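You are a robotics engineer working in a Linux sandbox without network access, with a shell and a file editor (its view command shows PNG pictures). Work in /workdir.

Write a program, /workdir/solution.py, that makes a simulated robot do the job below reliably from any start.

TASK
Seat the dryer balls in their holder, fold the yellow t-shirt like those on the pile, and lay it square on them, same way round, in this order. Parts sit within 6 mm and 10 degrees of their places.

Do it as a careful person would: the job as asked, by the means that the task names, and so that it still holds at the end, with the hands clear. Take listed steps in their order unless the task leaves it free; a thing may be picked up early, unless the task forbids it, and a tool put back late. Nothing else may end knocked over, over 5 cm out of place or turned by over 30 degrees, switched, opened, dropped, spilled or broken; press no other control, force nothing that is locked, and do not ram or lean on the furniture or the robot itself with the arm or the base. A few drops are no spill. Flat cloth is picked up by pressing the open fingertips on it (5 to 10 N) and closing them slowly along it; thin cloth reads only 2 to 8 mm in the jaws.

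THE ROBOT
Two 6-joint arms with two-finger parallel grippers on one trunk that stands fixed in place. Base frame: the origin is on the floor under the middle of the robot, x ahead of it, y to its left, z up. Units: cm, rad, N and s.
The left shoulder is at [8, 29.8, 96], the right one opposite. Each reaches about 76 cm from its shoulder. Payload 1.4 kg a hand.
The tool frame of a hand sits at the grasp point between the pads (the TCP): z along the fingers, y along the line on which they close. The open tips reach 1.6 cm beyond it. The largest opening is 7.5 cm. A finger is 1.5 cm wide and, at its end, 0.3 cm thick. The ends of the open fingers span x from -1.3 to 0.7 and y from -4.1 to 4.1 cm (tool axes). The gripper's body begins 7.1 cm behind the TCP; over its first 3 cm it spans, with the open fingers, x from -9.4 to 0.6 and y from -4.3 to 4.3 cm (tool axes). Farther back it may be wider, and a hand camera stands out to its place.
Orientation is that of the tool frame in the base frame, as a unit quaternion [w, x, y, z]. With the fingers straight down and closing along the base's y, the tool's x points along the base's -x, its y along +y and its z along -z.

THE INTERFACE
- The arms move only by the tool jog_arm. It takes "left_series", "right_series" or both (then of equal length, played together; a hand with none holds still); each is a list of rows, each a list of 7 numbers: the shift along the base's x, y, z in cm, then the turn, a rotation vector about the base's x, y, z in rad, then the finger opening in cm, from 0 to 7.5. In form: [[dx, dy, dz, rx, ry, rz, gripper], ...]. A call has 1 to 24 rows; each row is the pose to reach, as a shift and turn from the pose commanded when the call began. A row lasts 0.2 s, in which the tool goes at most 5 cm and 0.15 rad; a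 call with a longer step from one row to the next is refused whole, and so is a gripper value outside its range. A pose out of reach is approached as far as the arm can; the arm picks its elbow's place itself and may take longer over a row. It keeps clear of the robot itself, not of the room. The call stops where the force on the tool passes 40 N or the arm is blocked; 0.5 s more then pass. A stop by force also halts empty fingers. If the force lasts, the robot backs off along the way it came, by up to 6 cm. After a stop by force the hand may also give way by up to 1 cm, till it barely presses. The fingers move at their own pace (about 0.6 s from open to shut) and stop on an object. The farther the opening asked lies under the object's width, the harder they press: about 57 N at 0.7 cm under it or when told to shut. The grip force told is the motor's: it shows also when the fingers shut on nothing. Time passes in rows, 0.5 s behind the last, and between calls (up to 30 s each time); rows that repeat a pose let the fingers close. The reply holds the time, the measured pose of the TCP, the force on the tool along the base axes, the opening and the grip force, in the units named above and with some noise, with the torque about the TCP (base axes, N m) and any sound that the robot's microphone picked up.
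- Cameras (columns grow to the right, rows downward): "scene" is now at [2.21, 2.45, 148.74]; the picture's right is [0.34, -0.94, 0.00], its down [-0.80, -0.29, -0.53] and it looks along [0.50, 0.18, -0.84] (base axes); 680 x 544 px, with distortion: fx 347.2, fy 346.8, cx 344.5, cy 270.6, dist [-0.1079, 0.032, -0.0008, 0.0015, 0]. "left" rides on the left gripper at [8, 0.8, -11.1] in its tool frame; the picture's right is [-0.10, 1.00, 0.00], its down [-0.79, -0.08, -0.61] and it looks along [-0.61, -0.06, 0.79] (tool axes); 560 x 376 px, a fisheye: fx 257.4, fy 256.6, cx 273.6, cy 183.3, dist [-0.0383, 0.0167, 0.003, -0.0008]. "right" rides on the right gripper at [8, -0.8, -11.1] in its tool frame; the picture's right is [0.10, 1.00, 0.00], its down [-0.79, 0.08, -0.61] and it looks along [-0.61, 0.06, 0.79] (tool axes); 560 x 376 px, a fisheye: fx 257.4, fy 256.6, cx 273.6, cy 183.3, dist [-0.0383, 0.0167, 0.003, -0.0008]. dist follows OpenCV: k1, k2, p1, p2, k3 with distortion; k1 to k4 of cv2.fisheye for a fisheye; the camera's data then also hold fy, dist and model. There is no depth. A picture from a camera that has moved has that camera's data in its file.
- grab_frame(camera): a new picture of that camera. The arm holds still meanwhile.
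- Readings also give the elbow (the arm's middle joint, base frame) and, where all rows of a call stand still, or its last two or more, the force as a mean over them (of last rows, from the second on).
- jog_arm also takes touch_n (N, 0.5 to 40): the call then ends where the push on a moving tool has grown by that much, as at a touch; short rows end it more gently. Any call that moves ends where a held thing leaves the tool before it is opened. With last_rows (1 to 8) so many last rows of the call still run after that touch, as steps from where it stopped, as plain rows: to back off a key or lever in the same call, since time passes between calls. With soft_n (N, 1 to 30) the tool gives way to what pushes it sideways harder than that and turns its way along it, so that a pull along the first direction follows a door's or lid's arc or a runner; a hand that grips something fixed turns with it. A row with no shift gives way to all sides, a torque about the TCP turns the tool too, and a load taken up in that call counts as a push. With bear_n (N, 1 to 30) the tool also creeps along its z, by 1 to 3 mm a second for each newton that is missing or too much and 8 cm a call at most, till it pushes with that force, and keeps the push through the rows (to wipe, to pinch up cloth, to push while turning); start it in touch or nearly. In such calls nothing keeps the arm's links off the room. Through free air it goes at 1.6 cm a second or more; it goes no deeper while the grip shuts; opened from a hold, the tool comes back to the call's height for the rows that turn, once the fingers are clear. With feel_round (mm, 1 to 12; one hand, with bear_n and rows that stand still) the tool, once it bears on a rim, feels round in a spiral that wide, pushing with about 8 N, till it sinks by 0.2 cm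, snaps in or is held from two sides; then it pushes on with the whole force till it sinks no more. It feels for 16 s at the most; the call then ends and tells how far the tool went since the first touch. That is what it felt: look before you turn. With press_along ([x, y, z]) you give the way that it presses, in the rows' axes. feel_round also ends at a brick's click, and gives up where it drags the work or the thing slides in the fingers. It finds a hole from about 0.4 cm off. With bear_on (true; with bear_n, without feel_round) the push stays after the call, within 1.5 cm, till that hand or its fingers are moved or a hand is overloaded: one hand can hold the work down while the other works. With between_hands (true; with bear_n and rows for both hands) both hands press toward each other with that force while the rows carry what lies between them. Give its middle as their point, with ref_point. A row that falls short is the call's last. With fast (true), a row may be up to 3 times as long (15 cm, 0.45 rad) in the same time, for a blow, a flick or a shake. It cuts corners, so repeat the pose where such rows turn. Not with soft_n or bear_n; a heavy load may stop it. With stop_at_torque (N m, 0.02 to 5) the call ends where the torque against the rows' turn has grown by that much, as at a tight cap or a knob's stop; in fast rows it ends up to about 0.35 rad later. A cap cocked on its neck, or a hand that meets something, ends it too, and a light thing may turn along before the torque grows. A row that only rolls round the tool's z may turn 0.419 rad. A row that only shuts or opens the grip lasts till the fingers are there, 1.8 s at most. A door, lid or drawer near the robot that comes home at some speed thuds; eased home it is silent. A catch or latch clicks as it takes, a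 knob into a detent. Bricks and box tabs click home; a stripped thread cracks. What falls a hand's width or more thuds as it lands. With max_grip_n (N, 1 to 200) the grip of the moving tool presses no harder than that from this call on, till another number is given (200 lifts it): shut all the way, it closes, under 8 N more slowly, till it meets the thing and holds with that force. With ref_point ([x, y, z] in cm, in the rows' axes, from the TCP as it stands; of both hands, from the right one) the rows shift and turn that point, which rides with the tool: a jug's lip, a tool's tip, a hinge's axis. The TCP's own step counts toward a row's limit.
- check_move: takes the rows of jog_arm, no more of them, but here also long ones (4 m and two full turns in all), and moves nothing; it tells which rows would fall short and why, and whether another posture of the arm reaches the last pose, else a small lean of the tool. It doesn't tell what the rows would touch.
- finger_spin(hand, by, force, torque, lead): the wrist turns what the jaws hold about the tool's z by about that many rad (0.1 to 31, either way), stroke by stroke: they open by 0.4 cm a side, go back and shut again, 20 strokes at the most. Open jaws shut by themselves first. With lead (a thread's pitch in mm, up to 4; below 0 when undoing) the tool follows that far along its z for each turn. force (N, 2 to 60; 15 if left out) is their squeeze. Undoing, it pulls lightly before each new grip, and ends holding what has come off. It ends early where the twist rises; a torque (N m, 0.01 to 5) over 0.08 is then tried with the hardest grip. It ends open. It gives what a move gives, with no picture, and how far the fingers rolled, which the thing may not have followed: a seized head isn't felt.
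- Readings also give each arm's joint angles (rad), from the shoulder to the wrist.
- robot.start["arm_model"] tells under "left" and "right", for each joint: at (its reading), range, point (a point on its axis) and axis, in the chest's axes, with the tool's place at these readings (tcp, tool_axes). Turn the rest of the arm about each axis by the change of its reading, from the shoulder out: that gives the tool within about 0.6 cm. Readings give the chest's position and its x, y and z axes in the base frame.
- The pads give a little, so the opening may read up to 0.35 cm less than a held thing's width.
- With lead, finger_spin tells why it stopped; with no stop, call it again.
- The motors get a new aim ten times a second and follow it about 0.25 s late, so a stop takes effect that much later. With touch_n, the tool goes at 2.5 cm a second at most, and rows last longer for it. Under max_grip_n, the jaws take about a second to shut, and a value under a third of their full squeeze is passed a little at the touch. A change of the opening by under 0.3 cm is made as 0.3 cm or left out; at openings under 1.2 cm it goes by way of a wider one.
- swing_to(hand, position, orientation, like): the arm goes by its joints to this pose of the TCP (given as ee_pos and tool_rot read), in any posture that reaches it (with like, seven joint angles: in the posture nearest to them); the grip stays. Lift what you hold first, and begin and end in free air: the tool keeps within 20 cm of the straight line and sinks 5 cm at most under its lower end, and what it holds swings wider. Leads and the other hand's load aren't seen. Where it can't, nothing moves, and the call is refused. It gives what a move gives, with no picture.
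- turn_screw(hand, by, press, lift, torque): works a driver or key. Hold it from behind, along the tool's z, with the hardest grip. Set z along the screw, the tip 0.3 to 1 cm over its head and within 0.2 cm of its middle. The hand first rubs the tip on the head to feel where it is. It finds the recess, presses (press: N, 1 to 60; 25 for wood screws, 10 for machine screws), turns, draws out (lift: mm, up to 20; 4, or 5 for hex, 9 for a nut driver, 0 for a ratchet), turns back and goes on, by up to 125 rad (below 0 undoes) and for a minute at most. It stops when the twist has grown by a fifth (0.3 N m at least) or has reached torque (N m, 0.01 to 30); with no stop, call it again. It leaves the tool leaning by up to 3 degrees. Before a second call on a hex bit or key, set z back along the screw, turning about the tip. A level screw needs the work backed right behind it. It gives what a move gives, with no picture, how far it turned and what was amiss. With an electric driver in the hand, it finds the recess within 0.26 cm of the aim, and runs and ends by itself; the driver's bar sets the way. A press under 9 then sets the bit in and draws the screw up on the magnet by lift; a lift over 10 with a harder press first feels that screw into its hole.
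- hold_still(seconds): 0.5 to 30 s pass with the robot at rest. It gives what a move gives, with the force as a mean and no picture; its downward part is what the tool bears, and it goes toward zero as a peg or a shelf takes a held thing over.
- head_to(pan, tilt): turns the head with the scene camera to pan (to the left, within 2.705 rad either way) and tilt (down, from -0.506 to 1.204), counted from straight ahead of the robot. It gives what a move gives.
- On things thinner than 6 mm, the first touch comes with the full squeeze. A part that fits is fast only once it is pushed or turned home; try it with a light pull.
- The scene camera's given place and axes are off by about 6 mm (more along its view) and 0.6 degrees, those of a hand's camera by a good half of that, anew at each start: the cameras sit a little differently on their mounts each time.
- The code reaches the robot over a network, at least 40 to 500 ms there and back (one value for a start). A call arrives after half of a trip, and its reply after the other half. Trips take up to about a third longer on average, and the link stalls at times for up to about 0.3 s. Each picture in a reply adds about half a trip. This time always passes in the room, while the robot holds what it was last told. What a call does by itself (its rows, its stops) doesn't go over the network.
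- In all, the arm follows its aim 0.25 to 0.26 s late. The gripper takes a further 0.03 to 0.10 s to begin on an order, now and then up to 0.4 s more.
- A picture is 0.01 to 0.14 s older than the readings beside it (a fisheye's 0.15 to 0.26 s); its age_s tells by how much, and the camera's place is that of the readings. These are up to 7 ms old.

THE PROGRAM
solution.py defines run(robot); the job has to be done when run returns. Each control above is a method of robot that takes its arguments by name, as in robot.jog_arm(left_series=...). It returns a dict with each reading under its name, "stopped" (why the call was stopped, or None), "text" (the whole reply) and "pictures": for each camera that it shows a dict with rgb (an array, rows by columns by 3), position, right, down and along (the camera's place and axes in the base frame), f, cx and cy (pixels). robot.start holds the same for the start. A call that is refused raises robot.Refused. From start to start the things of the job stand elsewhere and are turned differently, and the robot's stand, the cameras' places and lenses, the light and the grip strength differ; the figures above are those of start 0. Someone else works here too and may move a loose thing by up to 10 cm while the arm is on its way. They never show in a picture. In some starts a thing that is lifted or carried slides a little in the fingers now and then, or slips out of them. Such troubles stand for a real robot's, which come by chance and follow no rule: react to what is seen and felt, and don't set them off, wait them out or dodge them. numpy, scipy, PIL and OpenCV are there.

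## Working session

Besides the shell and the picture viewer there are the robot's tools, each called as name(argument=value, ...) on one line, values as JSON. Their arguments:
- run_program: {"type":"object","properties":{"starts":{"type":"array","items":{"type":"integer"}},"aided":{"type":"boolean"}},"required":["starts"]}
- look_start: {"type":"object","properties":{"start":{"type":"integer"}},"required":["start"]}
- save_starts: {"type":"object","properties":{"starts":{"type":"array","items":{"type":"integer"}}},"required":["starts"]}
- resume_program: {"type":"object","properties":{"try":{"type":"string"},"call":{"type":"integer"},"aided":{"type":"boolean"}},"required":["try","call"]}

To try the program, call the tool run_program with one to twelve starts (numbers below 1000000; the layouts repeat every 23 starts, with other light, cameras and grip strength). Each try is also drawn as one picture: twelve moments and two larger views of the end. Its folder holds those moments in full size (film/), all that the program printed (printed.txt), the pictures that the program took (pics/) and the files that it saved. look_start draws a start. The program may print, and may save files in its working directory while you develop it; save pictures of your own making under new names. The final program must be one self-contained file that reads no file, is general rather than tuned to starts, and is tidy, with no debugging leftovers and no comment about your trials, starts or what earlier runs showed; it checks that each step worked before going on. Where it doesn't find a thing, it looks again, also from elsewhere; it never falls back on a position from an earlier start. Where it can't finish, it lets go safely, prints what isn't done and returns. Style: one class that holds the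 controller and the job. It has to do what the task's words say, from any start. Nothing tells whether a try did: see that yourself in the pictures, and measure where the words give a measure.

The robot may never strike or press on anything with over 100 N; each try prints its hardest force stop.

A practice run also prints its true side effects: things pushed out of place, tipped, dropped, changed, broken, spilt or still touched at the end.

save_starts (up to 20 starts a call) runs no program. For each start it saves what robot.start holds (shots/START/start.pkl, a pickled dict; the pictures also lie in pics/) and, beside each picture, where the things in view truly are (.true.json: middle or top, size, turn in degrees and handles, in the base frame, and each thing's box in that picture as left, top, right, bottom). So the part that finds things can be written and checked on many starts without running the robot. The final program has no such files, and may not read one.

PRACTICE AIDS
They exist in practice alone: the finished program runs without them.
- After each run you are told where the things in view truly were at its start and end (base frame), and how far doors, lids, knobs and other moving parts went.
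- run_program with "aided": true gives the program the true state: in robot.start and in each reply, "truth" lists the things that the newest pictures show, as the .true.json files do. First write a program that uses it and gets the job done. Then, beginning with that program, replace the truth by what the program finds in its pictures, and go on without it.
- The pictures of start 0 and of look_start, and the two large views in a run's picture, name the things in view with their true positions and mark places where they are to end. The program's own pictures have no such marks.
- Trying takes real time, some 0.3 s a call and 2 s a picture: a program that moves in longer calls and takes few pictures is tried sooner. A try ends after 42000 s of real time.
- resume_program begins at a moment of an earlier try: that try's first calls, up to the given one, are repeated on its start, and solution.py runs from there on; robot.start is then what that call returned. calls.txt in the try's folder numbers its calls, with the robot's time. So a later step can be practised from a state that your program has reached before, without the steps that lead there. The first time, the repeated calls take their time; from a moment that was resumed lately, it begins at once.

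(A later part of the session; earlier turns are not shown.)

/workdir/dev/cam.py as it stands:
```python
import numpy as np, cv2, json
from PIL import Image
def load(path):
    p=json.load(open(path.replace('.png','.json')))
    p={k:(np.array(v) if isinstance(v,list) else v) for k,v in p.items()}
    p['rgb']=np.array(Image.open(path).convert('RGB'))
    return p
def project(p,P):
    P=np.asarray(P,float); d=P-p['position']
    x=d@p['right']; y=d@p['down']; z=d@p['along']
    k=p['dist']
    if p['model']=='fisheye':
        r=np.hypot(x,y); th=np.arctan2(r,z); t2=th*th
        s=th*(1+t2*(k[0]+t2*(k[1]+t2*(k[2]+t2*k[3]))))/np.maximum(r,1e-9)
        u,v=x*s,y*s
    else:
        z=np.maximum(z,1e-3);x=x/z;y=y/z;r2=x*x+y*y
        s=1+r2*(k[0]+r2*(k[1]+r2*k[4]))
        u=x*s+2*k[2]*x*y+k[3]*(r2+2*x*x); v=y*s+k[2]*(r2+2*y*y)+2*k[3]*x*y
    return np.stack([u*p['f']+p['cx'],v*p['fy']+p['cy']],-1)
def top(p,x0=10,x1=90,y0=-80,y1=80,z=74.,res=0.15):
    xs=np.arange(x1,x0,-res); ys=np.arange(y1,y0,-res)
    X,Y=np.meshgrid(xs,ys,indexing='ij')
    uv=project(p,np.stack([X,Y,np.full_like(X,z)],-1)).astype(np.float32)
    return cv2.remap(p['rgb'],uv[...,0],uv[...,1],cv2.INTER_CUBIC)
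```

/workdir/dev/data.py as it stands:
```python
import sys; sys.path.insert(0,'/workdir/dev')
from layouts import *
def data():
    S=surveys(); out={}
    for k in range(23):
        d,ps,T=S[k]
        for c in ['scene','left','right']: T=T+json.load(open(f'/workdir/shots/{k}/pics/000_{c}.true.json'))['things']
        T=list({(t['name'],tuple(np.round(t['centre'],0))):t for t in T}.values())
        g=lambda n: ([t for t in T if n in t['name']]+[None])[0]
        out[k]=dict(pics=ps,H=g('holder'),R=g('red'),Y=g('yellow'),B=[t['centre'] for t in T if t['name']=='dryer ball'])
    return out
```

View /tmp/a.png

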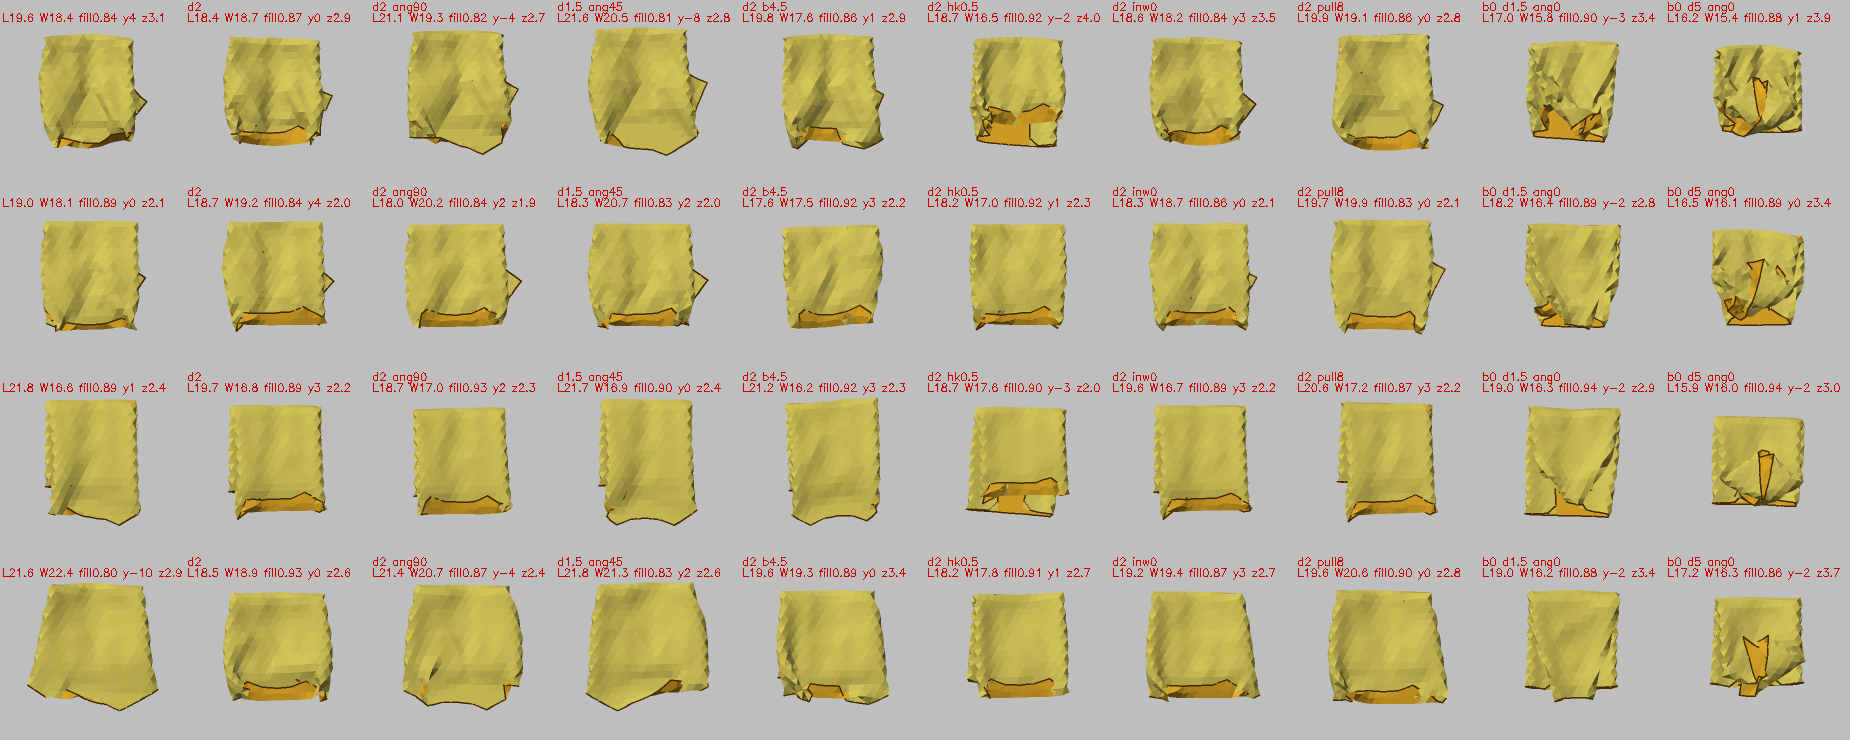

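```bash
cd /workdir && grep -h "refused, gap" runs/0{25,30,33,37}*/log.txt | cut -c1-260 | awk '{print $3}' | sort -n | tr '\n' ' '; echo; grep -h "refused, gap" runs/0{30,33}*/log.txt | cut -c1-330 | head -5; grep -h "stance" runs/0{25,30,33}*/log.txt | grep -v "gap 99" | sed 's/.*gap //' | awk '{print $1}' | sort -n | head -40 | tr '\n' ' '; echo; grep -h -B3 "STOPPED" runs/033_start{286,290}/log.txt | cut -c1-400; cat dev/mock2.py dev/mockall.sh; cat dev/layouts.py | head -30
```

```text
16.01 16.28 16.68 16.75 16.85 16.92 16.93 16.95 16.98 16.99 17.02 17.03 17.05 17.06 17.1 17.1 17.1 17.1 17.13 17.13 17.14 17.28 17.5 17.51 17.51 17.51 17.51 17.53 17.53 17.53 17.63 17.64 17.65 17.72 17.72 17.72 17.72 17.72 17.72 17.73 17.87 17.95 17.96 18.07 18.13 18.15 18.16 18.16 18.2 18.2 18.22 18.27 18.28 18.34 18.4 18.42 18.42 18.47 18.66 18.66 18.66 18.66 18.66 18.66 18.68 18.68 18.68 18.69 18.8 18.8 18.8 18.81 18.85 18.85 18.85 18.85 18.86 18.95 18.95 18.96 18.98 19.03 19.05 19.08 19.13 19.17 19.19 19.2 19.25 19.41 19.45 19.62 19.62 19.66 19.66 19.8 19.81 19.84 19.96 19.96 20.0 20.01 20.04 20.04 20.04 20.04 20.04 20.04 20.05 20.05 20.05 20.05 20.05 20.05 20.05 20.07 20.09 20.09 20.09 20.1 20.12 20.18 20.23 20.23 20.23 20.23 20.26 20.28 20.31 20.34 20.74 20.83 20.83 20.83 20.83 20.83 20.83 20.83 20.84 20.85 20.87 20.88 20.88 20.88 20.89 20.97 21.01 21.03 21.06 21.07 21.08 21.13 21.16 21.2 21.2 21.2 21.21 21.29 21.3 21.3 21.33 21.34 21.44 21.47 21.64 21.7 21.91 21.91 21.91 21.97 22.04 22.06 22.07 22.11 22.17 22.18 22.18 22.18 22.18 22.18 22.18 22.18 22.19 22.19 22.19 22.21 22.21 22.26 22.29 22.3 22.35 22.48 22.48 22.48 22.49 22.51 22.52 22.54 22.6 22.62 22.7 22.72 22.72 22.73 22.88 22.88 23.04 23.11 23.11 23.11 23.11 23.11 23.11 23.11 23.11 23.11 23.25 23.25 23.25 23.25 23.27 23.28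 23.28 23.28 23.28 23.28 23.28 23.28 23.31 23.31 23.31 23.35 23.36 23.36 23.44 23.5 23.71 23.81 23.89 23.9 23.99 24.01 24.01 24.01 24.01 24.01 24.01 24.01 24.06 24.06 24.25 24.25 24.25 24.25 24.25 24.25 24.25 24.25 24.25 24.28 24.28 24.28 24.29 24.3 24.35 24.43 24.47 24.64 24.77 24.78 24.78 24.78 24.82 24.87 24.91 24.91 24.95 24.95 24.96 25.02 25.02 25.02 25.02 25.02 25.02 25.05 25.05 25.05 25.08 25.08 25.08 25.09 25.14 25.18 25.22 25.41 25.45 25.54 25.56 25.62 25.62 25.62 25.65 25.67 25.69 25.74 25.74 25.74 25.74 25.74 25.74 25.78 25.78 25.78 25.94 25.95 26.08 26.08 26.08 26.09 26.1 26.16 26.21 26.56 26.64 26.86 26.87 27.44 27.44 27.44 27.44 27.56 27.56 27.56 29.68 29.68 29.68 29.68 29.8 29.8 29.8 31.87 31.87 31.87 31.87 31.99 31.99 31.99 33.61 33.61 33.61 33.61 33.73 33.73 33.73 34.4 34.4 34.4 34.4 34.5 34.5 34.5 35.31 35.31 35.31 35.31 35.43 35.43 35.43 36.74 36.74 36.74 36.74 36.86 36.86 36.86 37.64 37.64 37.64 37.64 37.74 37.74 37.74 38.63 38.63 38.63 38.63 38.72 38.72 38.72 39.37 39.37 39.37 39.37 39.47 39.47 39.47 40.31 40.31 40.31 40.31 40.4 40.4 40.4 41.23 41.23 41.23 41.23 41.33 41.33 41.33 42.15 42.15 42.15 42.15 42.24 42.24 42.24 99 99 99 99 99 99 99 99 99 99 99 99 99 99 99 99 99 99 99 99 99 99 99 99 99 99 99 99 99 99 99 99 99 99 99 99 99 99 99 99 99 99 99 99 99 99 99 99 99 99 99 99 99 99 99 99 99 99 99 99 99 99 99 99 99 99 99 99 99 99 
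   refused, gap 17.02 cost 19.6 right hand would fall short: row 2, 5, 8 (row 2: the arm would meet the robot's body; short by 19.8 cm and 4.328 rad; another posture of the arm reaches the last pose)
   refused, gap 18.13 cost 25.2 right hand would fall short: row 2, 5, 6, 8 (row 2: the arm would meet the robot's body; short by 20.1 cm and 4.381 rad; another posture of the arm reaches the last pose)
   refused, gap 19.13 cost 40.2 right hand would fall short: row 2, 5, 6, 8 (row 2: the arm would meet the robot's body; short by 20.1 cm and 4.381 rad; another posture of the arm reaches the last pose)
   refused, gap 20.01 cost 45.1 right hand would fall short: row 5, 6, 7 (row 5: joint 4 at its end (1 is at the shoulder); short by 17.0 cm and 2.758 rad; another posture of the arm reaches the last pose)
   refused, gap 21.01 cost 60.1 right hand would fall short: row 5, 6, 7 (row 5: joint 4 at its end (1 is at the shoulder); short by 17.0 cm and 2.758 rad; another posture of the arm reaches the last pose)
16.16 16.45 16.56 16.61 16.72 16.75 16.77 16.78 16.84 16.85 16.86 16.87 16.95 17.0 17.01 17.03 17.07 17.09 17.09 17.1 17.1 17.11 17.11 17.16 17.17 17.17 17.19 17.2 17.23 17.28 17.37 17.39 17.39 17.47 17.48 17.5 17.54 17.59 17.62 17.64 
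  closed left 210.0 [31.9 17.3 74.4] [-0.5, -0.8, 9.0] 0.42
  drawn True 211.8 [(array([31.7, 17.6, 76.8]), 0.18, [-0.6, -0.7, 0.0])]
  stance [(86, 0, 41)] gap 99 cost 0.0
  STOPPED 218.0 None [('right hand out of reach, approached as far as the arm can', 'row 5 (row 5: the arm would meet the other arm; short by 0.6 cm and 0.0 rad)')] [array([31. ,  5. , 74.6])]
  shift right [ 0.6 -0.6] + [ 0.2 -0.1] n 45 cost 0.16
  touch right [31.   5.  74.6] target [30.9  4.9 73.4] goal [31.1  4.8] [-0.9, -0.4, 2.4]
  STOPPED 219.6 None [('right hand out of reach, approached as far as the arm can', 'row 5 (row 5: the arm would meet the other arm; short by 0.6 cm and 0.0 rad)')] [array([31. ,  4.6, 74.5])]
--
  closed left 236.9 [39.  11.7 74.6] [-0.2, -0.3, 6.8] 0.13
  drawn True 238.9 [(array([39.1, 11.8, 77. ]), 0.11, [-2.7, 0.4, 1.8])]
  stance [(84, 0, 36)] gap 99 cost 0.0
  STOPPED 245.4 None [('right hand out of reach, approached as far as the arm can', 'row 4 (row 4: the arm would meet the other arm; short by 0.3 cm and 0.0 rad)')] [array([37.6,  0.8, 74.7])]
  shift right [-0.5  0.4] + [-0.8 -0.2] n 150 cost 0.15
  touch right [37.6  0.8 74.7] target [37.7  0.6 73.4] goal [36.9  0.4] [1.9, 1.0, 3.5]
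  STOPPED 247.6 None [('right hand out of reach, approached as far as the arm can', 'row 5 (row 5: the arm would meet the other arm; short by 0.8 cm and 0.0 rad)')] [array([37.1,  0.1, 74.6])]
"""kinematic stand-in: mock2.py layouts..."""
import pickle,numpy as np,sys,os,builtins,time
sys.path.insert(0,'/workdir/dev')
from data import data
from cam import load
from scipy.spatial.transform import Rotation as Rot
D=data()
class Refused(Exception): pass
def turned(path,c,c1,a=0):
    p=load('/workdir/runs/'+path+'_scene.png'); R=Rot.from_euler('z',a,degrees=True)
    p['position']=R.apply(p['position']-[*c,0])+[*c1,0]
    for k in('right','down','along'): p[k]=R.apply(p[k])
    return p
class Mock:
    Refused=Refused
    def __init__(s,st,g):
        s.start=pickle.load(open(f'/workdir/shots/{st}/start.pkl','rb')); s.n={k:v for k,v in s.start.items()}; s.g=g; s.st=st; s.tag=''; s.cmd={h:np.array(s.n[h+'_ee_pos']) for h in('left','right')}
    def check_move(s,**kw): return {'text':'every row is in reach'}
    def jog_arm(s,**kw):
        n=dict(s.n); g=s.g
        for h in('left','right'):
            rows=kw.get(h+'_series')
            if not rows: continue
            assert len(rows)<=24
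            p=s.cmd[h];q=n[h+'_tool_rot'];R=Rot.from_quat([*q[1:],q[0]]); pr=np.zeros(7); bad=[]; low=[]
            for r in np.array(rows):
                assert np.linalg.norm(r[:3]-pr[:3])<=5 and (Rot.from_rotvec(r[3:6])*Rot.from_rotvec(pr[3:6]).inv()).magnitude()<=.15 and 0<=r[6]<=7.5,(r,pr,s.tag)
                pr=r; Q=Rot.from_rotvec(r[3:6])*R; tip=p+r[:3]+Q.apply(g['TIP']); m=g['posture'](h,tip,Q)
                if g['trunk_gap'](tip,Q)<0.5: bad.append((np.round(tip),round(g['trunk_gap'](tip,Q),1),'TRUNK'))
                if m[0]<0.0: bad.append((np.round(tip),round(m[0],2)))
                t=tip.copy(); t[2]=max(t[2],74.3); low.append(s.job.headroom(t,Q))
            if bad: print('  UNREACH',s.tag,h,len(bad),min(bad,key=lambda b:b[1]))
            if min(low)<0.8: print('  LOW',s.tag,h,round(min(low),1))
            q=Q.as_quat(); s.cmd[h]=p+pr[:3]; n[h+'_ee_pos']=list(p+pr[:3]+[0,0,max(0,74.3-tip[2])]); n[h+'_tool_rot']=[q[3],*q[:3]]; n[h+'_opening']=4.6 if pr[6]==4.0 and s.tag=='balls' else max(pr[6],.3); N=len(rows)
        n['t']=round(n['t']+N*.2+.7,1); n['stopped']=None; s.n=n; return n
    def head_to(s,**kw): return s.n
    def grab_frame(s,camera):
        P=dict(s.start['pictures']); j=s.job; t=s.tag; to=(j.hem,j.lane)
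        P['scene']={'turn_heap':lambda:turned('016_start85/pics/042',(44,-4),(j.front+12,j.lane)),
          'shake_out_heap':lambda:turned('016_start85/pics/054',(63,0),(j.front+32,j.lane)),'hang_by_sleeves':lambda:turned('030_start255/pics/200',(56.4,-11),(max(j.edge-.5,26)+21.5,j.lane)),
          'hang_by_hem':lambda:turned('018_start85/pics/078',(66.2,-3.3),to),'fold_sideleft':lambda:turned('018_start85/pics/094',(66.2,-3.3),to),
          'fold_cornerleft':lambda:turned('018_start85/pics/094',(66.2,-3.3),to),'fold_sideright':lambda:turned('015_start85/pics/106',(66.5,-3.3),to),
          'fold_cornerright':lambda:turned('015_start85/pics/106',(66.5,-3.3),to),'fold_in_half':lambda:turned('030_start255/pics/271',(59.5,-13.5),(max(57,j.edge+23),j.lane)) if s.n['left_opening']>1 else turned('015_start85/pics/106',(66.5,-3.3),to),
          'carry_to_pile':lambda:turned('021_start85/pics/142',(47.6,-49.7),j.pile.centre,j.pile.yaw+25)}.get(t,lambda:D[s.st]['pics'][0])()
        return {'pictures':P}
for st in map(int,sys.argv[1:]):
    g={}; exec(open('/workdir/solution.py').read(),g)
    if not os.environ.get('V'): g['note']=lambda *a: print(' ',m.tag,*[round(float(x),1) if isinstance(x,float) else x for x in a]) if a[0] in('FAILED','PUSH','  NO STANCE','LANE','CORNER') or a[0]=='  stance' and a[-1]>45 else None
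    print('==',st); m=Mock(st,g); J=g['LaundryJob']; j=m.job=J(m)
    for name in 'turn_heap shake_out_heap hang_by_sleeves hang_by_hem fold_side fold_in_half carry_to_pile'.split():
        def w(*a,f=getattr(j,name),name=name,**k):
            m.tag=name+(a[1] if name in('fold_side',) else ''); r=f(*a,**k)
            if name=='shake_out_heap': m.tag=name
            return r
        setattr(j,name,w)
    def balls():
        j.survey(); m.tag='balls'; j.ball_in_view=lambda p,place: place; j.holder_in_view=lambda p: j.holder; B=j.find_loose_balls()
        for k,b in enumerate(B):
            j.find_loose_balls=lambda:[b]
            j.fetch_ball(); j.seat_ball(k); j.park('left','right')
        m.tag=''; j.survey=lambda:(j.park('left','right'),j.look())
    j.seat_balls=balls; t=time.time()
    j.run(); print(m.n['t'],'cpu',round(time.time()-t))
cd /workdir; python3 build.py; (python3 dev/mock2.py 0 1 2 3 4 5 6 7 8 9 10 11 > /tmp/m1 2>&1 &  python3 dev/mock2.py 12 13 14 15 16 17 18 19 20 21 22 > /tmp/m2 2>&1; wait); cat /tmp/m1 /tmp/m2 | sed 's/np.float64//g; s/array//g; s/  */ /g' | cut -c1-150 | grep -v -E '^Done|cpu' | tr '\n' ';' | sed 's/==/\n/g'
import sys,glob,json; sys.path.insert(0,'/workdir/dev')
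from cam import *
def surveys():
    out={}
    for d in sorted(glob.glob('/workdir/runs/00[469]_start*')):
        s=int(d.split('start')[1])
        try: T=json.load(open(d+'/truth.json'))
        except: continue
        if T and isinstance(T[0],list): T=list({(t['name'],tuple(t['centre'])):t for l in T for t in l}.values())
        out[s%23]=(d,[load(f) for f in sorted(glob.glob(d+'/pics/*_scene.png'))[1:]],T)
    return out
if __name__=='__main__':
    S=surveys(); tiles=[]
    for k in range(23):
        d,ps,T=S[k]
        ims=[top(p,x0=10,x1=95,y0=-95,y1=75,res=.34) for p in ps]
        im=ims[0].copy(); im[:,:130]=ims[1][:,:130]; im[:,310:]=ims[2][:,310:]
        px=lambda x,y:(int((75-y)/.34),int((95-x)/.34))
        for s in (1,-1):
            for r in (48,65): cv2.circle(im,px(6,30*s),int(r/.34),(0,255,0) if r==48 else (0,0,255),1)
        cv2.putText(im,str(k),(5,20),0,0.7,(255,0,0),2); tiles.append(im[:250,:500])
    tiles.append(tiles[0]*0)
    Image.fromarray(np.vstack([np.hstack(tiles[i:i+4]) for i in range(0,24,4)])).save('/tmp/a.png')
```

```bash
cd /workdir; ls; wc -l src/*; cat src/a_head.py src/b_move.py
```

```text
build.py
dev
pics
runs
shots
solution.py
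src
src_v1
src_v2
src_v3
start0
  233 src/a_head.py
  273 src/b_move.py
  347 src/c_see.py
  428 src/d_job.py
 1281 total
"""Seat the dryer balls, fold the yellow t-shirt and lay it on the pile.

Lengths are in cm and angles in degrees. Things are located with the scene camera; just before a
hand takes or sets down something, its own camera tells how far its readings are off at that place.
A hand's position is that of the middle of its fingertips.
"""
import itertools
from types import SimpleNamespace
import os, time, builtins  #DBG

import cv2
import numpy as np
from scipy import ndimage
from scipy.spatial.transform import Rotation as Rot

HANDS = ('left', 'right')
SIDE = {'left': 1, 'right': -1}
OTHER = {'left': 'right', 'right': 'left'}
UP = np.array([0., 0., 1.])
TIP = np.array([-0.3, 0., 1.6])  # middle of the fingertips, tool axes
DOWN = Rot.from_matrix(np.diag([-1., 1., -1.]))
# Outer corners of the gripper's body and of its camera, from the fingertips.
BULK = np.array([[10, 0, -11.5], [-9.1, 4.3, -8.7], [-9.1, -4.3, -8.7], [0.9, 4.3, -8.7], [0.9, -4.3, -8.7]])
# Spheres round a hand that must keep off the trunk's upper corner and the upper arm.
HAND_SPHERES = np.array([[-2.8, 0, -3], [8.5, 0, -13.4], [-4.4, 0, -8.1]])
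HAND_RADII, TRUNK_CORNER, UPPER_ARM = (7.9, 4.2, 9.5), (14.3, 41, 84.3), (10.3, 30)
JOINT_RANGES = np.array([[-2.58, 3.01], [-1.53, 2.05], [0.035, 3.05],
                         [-1.535, 1.535], [0.035, 3.10], [-2.059, 2.059]])
HEAD_TILT = 0.95
# How far below a touch to aim for a press of some 6 N, by the distance from the shoulder.
PRESS_DEPTH = ((32, 46, 58, 63), (0.9, 1.3, 2.1, 2.6))

TABLE, TABLE_DEPTH = 74.0, 52.0
BALL_RADIUS, BALL_Z, SEATED_Z = 2.42, TABLE + 2.35, TABLE + 2.9
HOLDER_HALF, HOLDER_TOP = (10.0, 3.6), TABLE + 2.1
CUPS, CUP_RADIUS = np.array([[-6.4, 0], [0, 0], [6.4, 0]]), 2.55
BALL_GRIP, BALL_TO_TIP = 4.0, np.array([0, 0, 0.9])
PILE_TOP = TABLE + 4.1
# Half the outline of a folded shirt, from the collar round to the fold.
FOLDED_OUTLINE = [(8.9, 0), (9.3, 4.4), (8.3, 6), (7.2, 8), (5.8, 8.7), (2, 8.6), (-3, 8.2),
                  (-7.8, 8.2), (-8.8, 6.8), (-9.4, 3), (-9.6, 0)]
SHIRT_WIDTH, SHIRT_LENGTH, SHIRT_AREA = 28.0, 37.5, 1095.0
FOLD_LINE = 8.2  # from the shirt's middle to a side's fold
PULL = (1, 2.5, 3, 3)
OVERLAP = 2.0  # of the collar beyond the hem in a folded shirt
np.set_printoptions(precision=1, suppress=True, linewidth=170)  #DBG
_log = open('log.txt', 'a') if '_start' in os.getcwd() else None  #DBG
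def note(*a): builtins.print(*[round(float(x), 2) if isinstance(x, (float, np.floating)) else x for x in a], file=_log, flush=True)  #DBG


def vec(*values):
    return np.array(values, float)


def at(point, z):
    return vec(point[0], point[1], z)


def level(points, z):
    """Points of the plane, raised to the height z."""
    return np.concatenate([points, np.broadcast_to(z, points.shape[:-1])[..., None]], -1)


def norm(v):
    return np.linalg.norm(v, axis=-1)


def unit(v):
    return v / np.maximum(norm(v), 1e-9)[..., None]


def perp(u):
    return vec(-u[1], u[0])


def heading(u):
    return np.degrees(np.arctan2(u[1], u[0]))


def toward(angle):
    return vec(np.cos(np.radians(angle)), np.sin(np.radians(angle)))


def wrap(angle):
    return (angle + 180) % 360 - 180


def grid(half, step):
    """Offsets that fill a square, one a row."""
    line = np.arange(-half, half + step / 2, step)
    return np.stack(np.meshgrid(line, line), -1).reshape(-1, 2)


def placed(points, centre, yaw):
    """Points given along and across a thing, in the base frame."""
    u = toward(yaw)
    return centre + np.asarray(points, float) @ np.array([u, perp(u)])


def about_z(angle):
    return Rot.from_euler('z', angle, degrees=True)


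def leaning(tilt, direction):
    """The turn that swings a hanging tool's tips out in the given direction."""
    return Rot.from_rotvec(at(-perp(toward(direction)), 0) * np.radians(tilt))


def orient(yaw, tilt=0.0):
    """Fingers down, closing across the direction yaw and tilted out along it."""
    return leaning(tilt, yaw) * about_z(yaw) * DOWN


def tilt_of(rot):
    return np.degrees(np.arccos(np.clip(-rot.apply(UP)[2], -1, 1)))


def shoulder(hand):
    return vec(6, 30 * SIDE[hand], 96)


def azimuth(hand, point):
    return heading(point[:2] - shoulder(hand)[:2])


def distance(hand, points):
    return norm(points[..., :2] - shoulder(hand)[:2])


def posture(hand, tip, rot):
    """The arm's margin to its limits (below zero: out of reach) and points along its body."""
    upper, fore = 26.4, 25.224
    axes, side, origin = rot.as_matrix(), SIDE[hand], shoulder(hand)
    wrist = tip - axes @ (TIP + vec(4.4, 0, 16.63)) - origin
    out = unit(at(wrist, 0))
    across, z = at(perp(out), 0), axes[:, 2]
    pitch = np.arctan2(-z[2], z @ out)
    pitch += 2 * np.pi * (pitch < -2.0)
    radius, height = wrist @ out - 2 - 7.4 * np.cos(pitch), wrist[2] + 7.4 * np.sin(pitch)
    span = np.hypot(radius, height)
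    if span > upper + fore - 0.05:
        return -1, None
    bend = np.arccos(np.clip((span ** 2 - upper ** 2 - fore ** 2) / (2 * upper * fore), -1, 1))
    lift = np.arctan2(radius, height) - np.arctan2(fore * np.sin(bend), upper + fore * np.cos(bend))
    zero = np.cross(across, UP * np.sin(pitch) - out * np.cos(pitch))
    joints = vec(-side * np.arctan2(out[1], out[0]), lift, bend + 0.2402,
                 pitch - lift - bend - 0.2402 + np.pi / 2,
                 np.pi / 2 + side * np.arcsin(np.clip(z @ across, -1, 1)),
                 -side * np.arctan2(np.cross(zero, -axes[:, 0]) @ z, -zero @ axes[:, 0]))
    margin = min(np.min(joints - JOINT_RANGES[:, 0]), np.min(JOINT_RANGES[:, 1] - joints),
                 (upper + fore - span) / 25)
    elbow = origin + out * (2 + upper * np.sin(lift)) + UP * upper * np.cos(lift)
    forearm = origin + out * (2 + radius) + UP * height - elbow
    body = [elbow + forearm * k for k in (0.25, 0.5, 0.75, 1)] + [origin + wrist]
    body += [tip + axes @ k for k in ([-4, 0, -12], [5, 0, -13], [-4, 0, -17])]
    return margin, np.array(body)


def trunk_gap(tip, rot):
    """How far a hand stays from the robot's trunk and upper arms."""
    centres = abs(tip + rot.apply(HAND_SPHERES))
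    gaps = np.minimum(norm(np.maximum(centres - TRUNK_CORNER, 0)), norm(centres[:, :2] - UPPER_ARM))
    return np.min(gaps - HAND_RADII)


def within_reach(hand, tip, rot):
    """The orientation, tilted away from the shoulder as little as reach needs; else None."""
    best, found = 0.03, None
    for tilt in range(0, 110, 3):
        tilted = leaning(tilt, azimuth(hand, tip)) * rot
        margin = posture(hand, tip, tilted)[0]
        if margin > 0.1:
            return tilted
        if margin > best + 0.004:
            best, found = margin, tilted
    return found


def project(picture, points):
    """Pixel positions of points in the base frame."""
    rays = np.asarray(points, float) - picture['position']
    x, y, z = (rays @ picture[axis] for axis in ('right', 'down', 'along'))
    k = picture['dist']
    if picture['model'] == 'fisheye':
        radius = np.maximum(np.hypot(x, y), 1e-9)
        angle = np.arctan2(radius, z)
        scale = angle * np.polyval([k[3], k[2], k[1], k[0], 1], angle ** 2) / radius
        u, v = x * scale, y * scale
    else:
        x, y = x / np.maximum(z, 1e-3), y / np.maximum(z, 1e-3)
        r2 = x * x + y * y
        scale = np.polyval([k[4], k[1], k[0], 1], r2)
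        u = x * scale + 2 * k[2] * x * y + k[3] * (r2 + 2 * x * x)
        v = y * scale + k[2] * (r2 + 2 * y * y) + 2 * k[3] * x * y
    return np.stack([u * picture['f'] + picture['cx'], v * picture['fy'] + picture['cy']], -1)


def sample(picture, layer, points):
    """What a layer of the picture holds where the points appear; NaN outside the picture."""
    pixels = project(picture, points)
    flat = pixels.reshape(-1, 2).astype(np.float32)
    padded = np.resize(flat, (len(flat) // 1000 + 1, 1000, 2))
    values = cv2.remap(picture[layer], padded, None, cv2.INTER_LINEAR, borderValue=(np.nan,) * 4)
    depth = picture[layer].shape[2:]
    return values.reshape(-1, *depth)[:len(flat)].reshape(*pixels.shape[:-1], *depth)


def develop(picture, hidden=None):
    """Adds colour layers, taken relative to the table's grey so that the light drops out."""
    log = np.log(cv2.GaussianBlur(picture['rgb'].astype(np.float32), (0, 0), 0.6) + 6)
    colour = np.dstack([log[..., 0] - log[..., 1], log[..., 1] - log[..., 2], log[..., 1]])
    grey = (abs(colour[..., 0] - 0.05) < 0.2) & (abs(colour[..., 1] - 0.1) < 0.25)
    if grey.any():
        grey &= colour[..., 2] >= np.percentile(colour[..., 2][grey], 60)
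        colour -= np.median(colour[grey], 0)
    red, yellow, _ = np.moveaxis(colour, -1, 0)
    layers = {
        'colour': colour,
        'yellow': (yellow > 0.4) & (red < 0.65 * yellow) & (red > -0.1),
        'wood': np.clip((red - 0.06) / 0.16, 0, 1) * (yellow < 1.5 * red) * (yellow > 0.35 * red),
        'red': np.clip((red - 0.15) / 0.4, 0, 1) * (yellow < 0.4 * red)}
    for name, layer in layers.items():
        layers[name] = layer.astype(np.float32)
        if hidden is not None:
            layers[name][hidden] = np.nan
    return {**picture, **layers}


def from_above(picture, layer, low, high, z, step):
    """A layer redrawn as seen from above on the level z, and the place of each of its cells."""
    xy = np.stack(np.meshgrid(np.arange(low[0], high[0], step), np.arange(low[1], high[1], step),
                              indexing='ij'), -1)
    return sample(picture, layer, level(xy, z)), xy

class LaundryJob:
    """The robot's controller and the job it does."""

    def __init__(self, robot):
        self.robot, self.now = robot, robot.start
        self.aim = {hand: (self.tip(hand), self.rot(hand), min(self.opening(hand), 7.5)) for hand in HANDS}
        self.sag = {hand: np.zeros(3) for hand in HANDS}  # reading less command
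        self.shift = {}  # for each hand: reading less place in the scene picture
        self.wide = set()  # hands that rest far out to the side
        self.obstacles = np.empty((0, 3))
        self.scene = self.edge = self.holder = self.pile = self.shirt = self.lane = self.hem = self.front = None
        self.t0 = time.time()  #DBG

    # ------------------------------------------------------------------ moving

    def rot(self, hand):
        return Rot.from_quat(np.roll(self.now[hand + '_tool_rot'], -1))

    def tip(self, hand):
        return self.now[hand + '_ee_pos'] + self.rot(hand).apply(TIP)

    def opening(self, hand):
        return self.now[hand + '_opening']

    def shift_of(self, hand):
        """The hand's known offset from the scene picture, or else the other hand's."""
        return self.shift.get(hand, next(iter(self.shift.values()), np.zeros(2)))

    def learn_shift(self, hand, seen):
        self.shift[hand] = 0.4 * self.shift.get(hand, seen) + 0.6 * seen

    def series(self, poses):
        """The rows of jog_arm for each hand's poses."""
        rows = {hand + '_series': [] for hand in poses}
        for hand, path in poses.items():
            origin, turn = self.aim[hand][0] - self.aim[hand][1].apply(TIP), np.zeros(3)
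            for tip, rot, grip in path:
                short = (rot * self.aim[hand][1].inv()).as_rotvec()
                turn = min(short, short - 2 * np.pi * unit(short), key=lambda way: norm(way - turn))
                rows[hand + '_series'].append(np.r_[tip - rot.apply(TIP) - origin, turn, grip].tolist())
        return rows

    def steps(self, paths, speed):
        """The way points, cut into steps that fit a row and keep the hands in time."""
        poses = {hand: [self.aim[hand]] for hand in paths}
        for stage in zip(*paths.values()):
            legs, count = {}, 1
            for hand, (tip, rot, grip, *pace) in zip(paths, stage):
                start = poses[hand][-1]
                way = np.zeros(3) if tip is None else tip - self.sag[hand] - start[0]
                turn = np.zeros(3) if rot is None else (rot * start[1].inv()).as_rotvec()
                legs[hand] = start, way, turn, start[2] if grip is None else grip
                count = max(count, int(np.ceil(max(norm(way) / min(speed, *pace, 4.7), norm(turn) / 0.14))))
            for hand, (start, way, turn, grip) in legs.items():
                poses[hand] += [(start[0] + way * k, Rot.from_rotvec(turn * k) * start[1], grip)
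                                for k in np.arange(1, count + 1) / count]
        return {hand: path[1:] for hand, path in poses.items()}

    def move(self, paths, speed=4.7, free=True):
        """Takes the hands through their way points (tip, rot, opening[, speed]); None keeps a value.

        free tells that the hands end in the air. Returns False if they ran into something.
        """
        poses = self.steps(paths, speed)
        while any(poses.values()):
            part = {hand: path[:24] for hand, path in poses.items()}
            self.now = self.robot.jog_arm(**self.series(part))
            done, stopped = len(part[next(iter(part))]), self.now['stopped']
            if stopped:
                done = 1 + np.argmin(sum(norm([pose[0] for pose in path] - self.tip(hand))
                                         for hand, path in part.items()))
            self.aim.update({hand: path[done - 1] for hand, path in part.items()})
            poses = {hand: path[done:] for hand, path in poses.items()}
            if stopped or any('reach' in key for key in self.now):
                note('  STOPPED', self.now['t'], stopped, [(k, v) for k, v in self.now.items() if 'reach' in k], [self.tip(h) for h in paths])  #DBG
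                for hand in paths:
                    self.aim[hand] = (self.tip(hand) - self.sag[hand], self.rot(hand), self.aim[hand][2])
                if stopped and 'left the' not in stopped:
                    return False
                poses = self.steps({hand: [(tip + self.sag[hand], rot, grip) for tip, rot, grip in path]
                                    for hand, path in poses.items()}, 4.7)
        for hand in paths if free else ():
            tip, rot, grip = self.aim[hand]
            self.sag[hand] = self.tip(hand) - tip
            if (self.rot(hand) * rot.inv()).magnitude() > 0.1:
                note('  ROT OFF', hand, (self.rot(hand) * rot.inv()).magnitude())  #DBG
                self.aim[hand] = (tip, self.rot(hand), grip)
        return True

    @staticmethod
    def pose(hand, tip, rot, opening=None, *speed):
        """A way point that is tilted further where reach needs it, and clear of the trunk."""
        tilted = within_reach(hand, tip, rot) if posture(hand, tip, rot)[0] < 0.03 else None
        rot = rot if tilted is None else tilted
        return (tip + vec(max(0, 1.3 - trunk_gap(tip, rot)), 0, 0), rot, opening, *speed)

    def travel(self, hand, tip, rot, opening=None, start=None):
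        """Way points round the shoulder to a pose in the air, which keep the wrist off its stop."""
        first, last = (vec(azimuth(hand, point), distance(hand, point), point[2],
                           *(about_z(-azimuth(hand, point)) * turned * DOWN.inv()).as_rotvec())
                       for point, turned, *_ in (start or self.aim[hand], (tip, rot)))
        points = []
        for angle, radius, z, *turn in first + np.outer([1 / 3, 2 / 3], last - first):
            between = at(shoulder(hand)[:2] + max(radius, 24) * toward(angle), max(z, min(max(first[2], last[2]), 90)))
            points.append(self.pose(hand, between, about_z(angle) * Rot.from_rotvec(turn) * DOWN))
        return points + [self.pose(hand, tip, rot, opening)]

    def park(self, *hands):
        """Lifts the hands and takes them out of the scene camera's way."""
        paths = {}
        for hand in hands:
            rest = vec(12, 48 * SIDE[hand], 100) if hand in self.wide else vec(19, 42 * SIDE[hand], 100)
            if norm(self.tip(hand) - rest) > 3:
                lifted = self.pose(hand, at(self.tip(hand), max(self.tip(hand)[2], 86)), self.aim[hand][1])
                paths[hand] = [lifted] + self.travel(hand, rest, orient(azimuth(hand, rest), 9), start=lifted)
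        if paths:
            self.move(paths)

    def headroom(self, tip, rot):
        """How far the gripper's body and camera stay above the table and what stands on it."""
        corners = tip + rot.apply(BULK)
        near = norm(corners[:, None, :2] - self.obstacles[:, :2]) < 3
        return np.min(corners[:, 2] - np.max(near * self.obstacles[:, 2], axis=1, initial=TABLE))

    def clear_pose(self, hand, tip, rot, *speed):
        """A way point that is in reach, raised where the gripper's bulk needs it."""
        rise = max(0, 1.2 - self.headroom(*self.pose(hand, tip, rot)[:2]))
        return self.pose(hand, tip + rise * UP, rot, None, *speed)

    def stances(self, hand, tips, yaw, turns, span):
        """Ways to hold a hand along the tips, each as cost, orientations and points on the arm.

        tips[1] is where it takes hold; turns tells how the held thing has turned at each tip.
        """
        found = []
        for swing, tilt in itertools.product(range(-span, span + 1, 15), (0, 10, 20, 28, 36, 43)):
            first = orient(yaw + swing, tilt)
            if posture(hand, tips[1], first)[0] < 0.04 or trunk_gap(tips[1], first) < 1:
                continue
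            rots = [first if k == 1 else within_reach(hand, tip, turn * first)
                    for k, (tip, turn) in enumerate(zip(tips, turns))]
            if all(rot is not None for rot in rots):
                margins, bodies = zip(*(posture(hand, *pose) for pose in zip(tips, rots)))
                low = np.maximum(0, 1.2 - vec(*map(self.headroom, tips, rots)))
                cost = abs(swing) + 1.2 * tilt + 300 * max(0, 0.1 - min(margins)) + 40 * low[1] + 12 * low.max()
                found.append((cost, rots, np.array(bodies)))
        return found

    def choose_stance(self, tips, yaws, turns, span):
        """The best orientations along each hand's tips that are in reach and keep the arms apart."""
        ranked = []
        for choice in itertools.product(*(self.stances(h, tips[h], yaws[h], turns, span) for h in tips)):
            gap = norm(choice[0][2][:, :, None] - choice[1][2][:, None]).min() if len(choice) == 2 else 99
            ranked.append((sum(stance[0] for stance in choice) + 15 * max(0, 17 - gap), gap, choice))
        narrowest = 0
        for cost, gap, choice in sorted(ranked, key=lambda entry: entry[0]):
            if gap < narrowest:
                continue
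            rots = {hand: stance[1] for hand, stance in zip(tips, choice)}
            ways = {h: self.travel(h, tips[h][0], rots[h][0])
                    + [self.pose(h, *pose) for pose in zip(tips[h][1:], rots[h][1:])] for h in tips}
            rows = self.series({h: [(*pose[:2], 4) for pose in way] for h, way in ways.items()})
            verdict = self.robot.check_move(**rows)['text']
            if 'short' not in verdict:
                note('  stance', [(round(heading(-r[1].apply([1, 0, 0]))), round(tilt_of(r[1])), round(tilt_of(r[-2]))) for r in rots.values()], 'gap', gap, 'cost', cost)  #DBG
                return rots
            note('   refused, gap', gap, 'cost', cost, verdict[:300])  #DBG
            narrowest = gap + 0.7 if len(choice) == 2 else 0
        note('  NO STANCE', [t[1] for t in tips.values()])  #DBG
        return None

    # ------------------------------------------------------------------ handling cloth

    def touch_down(self, targets):
        """Lowers the hands to their targets, and further, until each lags behind: it touches."""
        targets = dict(targets)
        self.move({hand: [(target + 1.4 * UP, None, None, 1.5), (target, None, None, 0.7)]
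                   for hand, target in targets.items()}, free=False)
        for _ in range(4):
            hovering = [hand for hand in targets if self.tip(hand)[2] - targets[hand][2] < 0.5]
            if not hovering:
                break
            targets.update({hand: targets[hand] - 0.8 * UP for hand in hovering})
            self.move({hand: [(targets[hand], None, None, 0.7)] for hand in hovering}, free=False)
        return targets

    def press_on(self, hand, spot, opening):
        """Sets the open fingertips on the cloth and presses it on the table."""
        tip = at(spot + self.shift_of(hand), TABLE)
        rot = self.grip_rot(hand, tip, azimuth(hand, tip))
        self.move({hand: self.travel(hand, tip + 8 * UP, rot, opening) + [(tip + 4 * UP, rot, None, 3)]})
        self.touch_down({hand: tip + 0.5 * UP})
        pressed = at(tip, self.tip(hand)[2] - 0.8 * np.interp(distance(hand, tip), *PRESS_DEPTH))
        self.move({hand: [(pressed, None, None, 0.7)]}, free=False)
        note('  pressing', hand, self.tip(hand), tilt_of(rot), self.now[hand + '_contact_force'])  #DBG
        return pressed

    def pinch(self, spots, tips, rots, width):
        """Presses the open fingertips on the cloth at the spots and closes them along it.

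        Returns by how much each hand had to be moved from its planned tip to get there.
        """
        tilts = {hand: tilt_of(rots[hand][1]) for hand in spots}
        self.move({hand: self.travel(hand, tips[hand][0], rots[hand][0], width)
                   + [(tips[hand][1] + (3 + 0.03 * tilts[hand]) * UP, rots[hand][1], width, 3.5)]
                   for hand in spots})
        targets = self.touch_down({hand: tips[hand][1] + (0.03 * tilts[hand] - 0.6) * UP for hand in spots})
        paths, offsets = {}, {}
        for hand, spot in spots.items():
            seen = self.seen_shift(hand)
            if seen is not None and tilts[hand] < 15:
                self.learn_shift(hand, seen)
            lowest_corner = 0.6 * min(1, tilts[hand] / 20) * unit(rots[hand][1].apply(UP)[:2])
            goal = lowest_corner + (tips[hand][1][:2] if seen is None else spot[:2] + seen)
            offsets[hand] = at(goal - tips[hand][1][:2], 0)
            skid = 0.015 * tilts[hand] * toward(azimuth(hand, goal))
            touch = at(targets[hand][:2] + goal - skid - self.tip(hand)[:2], self.tip(hand)[2])
            note('  touch', hand, self.tip(hand), 'target', targets[hand], 'goal', goal, self.now[hand + '_contact_force'])  #DBG
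            pressed = touch - np.interp(distance(hand, goal), *PRESS_DEPTH) * UP
            paths[hand] = [(at(targets[hand], touch[2] + 1.2), None, None), (touch + 1.2 * UP, None, None, 1),
                           (touch + 0.4 * UP, None, None), (pressed + 0.3 * UP, None, None, 0.8)]
            closing = [gap for gap in width - 0.8 * np.arange(1, 4) if gap > 1.2] + [0, 0, 0]
            paths[hand] += [(pressed - 0.2 * (k % 2) * UP, None, gap) for k, gap in enumerate(closing)]
        self.move(paths, free=False)
        for hand in spots: note('  closed', hand, self.now['t'], self.tip(hand), self.now[hand + '_contact_force'], self.opening(hand))  #DBG
        return offsets

    def holds_cloth(self, hands):
        return min(map(self.opening, hands)) > 0.08

    def grasp(self, routes, yaws, turns=None, width=3.5, span=30):
        """Pinches the cloth at the start of each hand's route.

        Returns each hand's poses along the rest of its route, or None if the cloth was not caught.
        """
        tips = {hand: np.array([route[0] + 8 * UP, *route, route[-1] + 7 * UP]) + at(self.shift_of(hand), 0)
                for hand, route in routes.items()}
        turns = turns or [Rot.identity()] * len(routes[next(iter(routes))])
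        rots = self.choose_stance(tips, yaws, [turns[0], *turns, turns[-1]], span)
        if rots is None:
            return None
        offsets = self.pinch({hand: route[0] for hand, route in routes.items()}, tips, rots, width)
        if not self.holds_cloth(routes):
            self.release(routes)
            return None
        return {hand: list(zip(tips[hand][2:-1] + offsets[hand], rots[hand][2:-1])) for hand in routes}

    def draw(self, poses, first, last, speed, offset=(0, 0)):
        """Takes the cloth through a slice of the poses, moved by the offset; tells if it is still held."""
        paths = {hand: [self.clear_pose(hand, tip + at(offset, 0), rot) for tip, rot in path[first:last]]
                 for hand, path in poses.items()}
        for path in paths.values() if last is None else ():
            path[-1] += (0.7 * speed,)
        held = self.move(paths, speed, free=False) and self.holds_cloth(poses)
        note('  drawn', held, self.now['t'], [(self.tip(h), self.opening(h), self.now[h + '_contact_force']) for h in poses])  #DBG
        return held

    def release(self, hands, away=(0, 0)):
        self.let_up(hands, away)
        self.park(*hands)

    def let_up(self, hands, away):
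        """Lets go of the cloth and lifts the hands, which leave by a way ahead and outward."""
        paths = {}
        for hand in hands:
            tip, rot = self.aim[hand][0] + self.sag[hand], self.aim[hand][1]
            tip[2] = max(tip[2], self.tip(hand)[2] - 0.2)
            aside = vec(away[0], SIDE[hand] * away[1], 0)
            paths[hand] = [(tip + 0.2 * k * UP, None, 3.5) for k in (1, 2, 3)]
            paths[hand] += [self.clear_pose(hand, tip + rise * UP + aside, rot, pace)
                            for rise, pace in ((2, 2), (7, 3.5))]
        self.move(paths)
```

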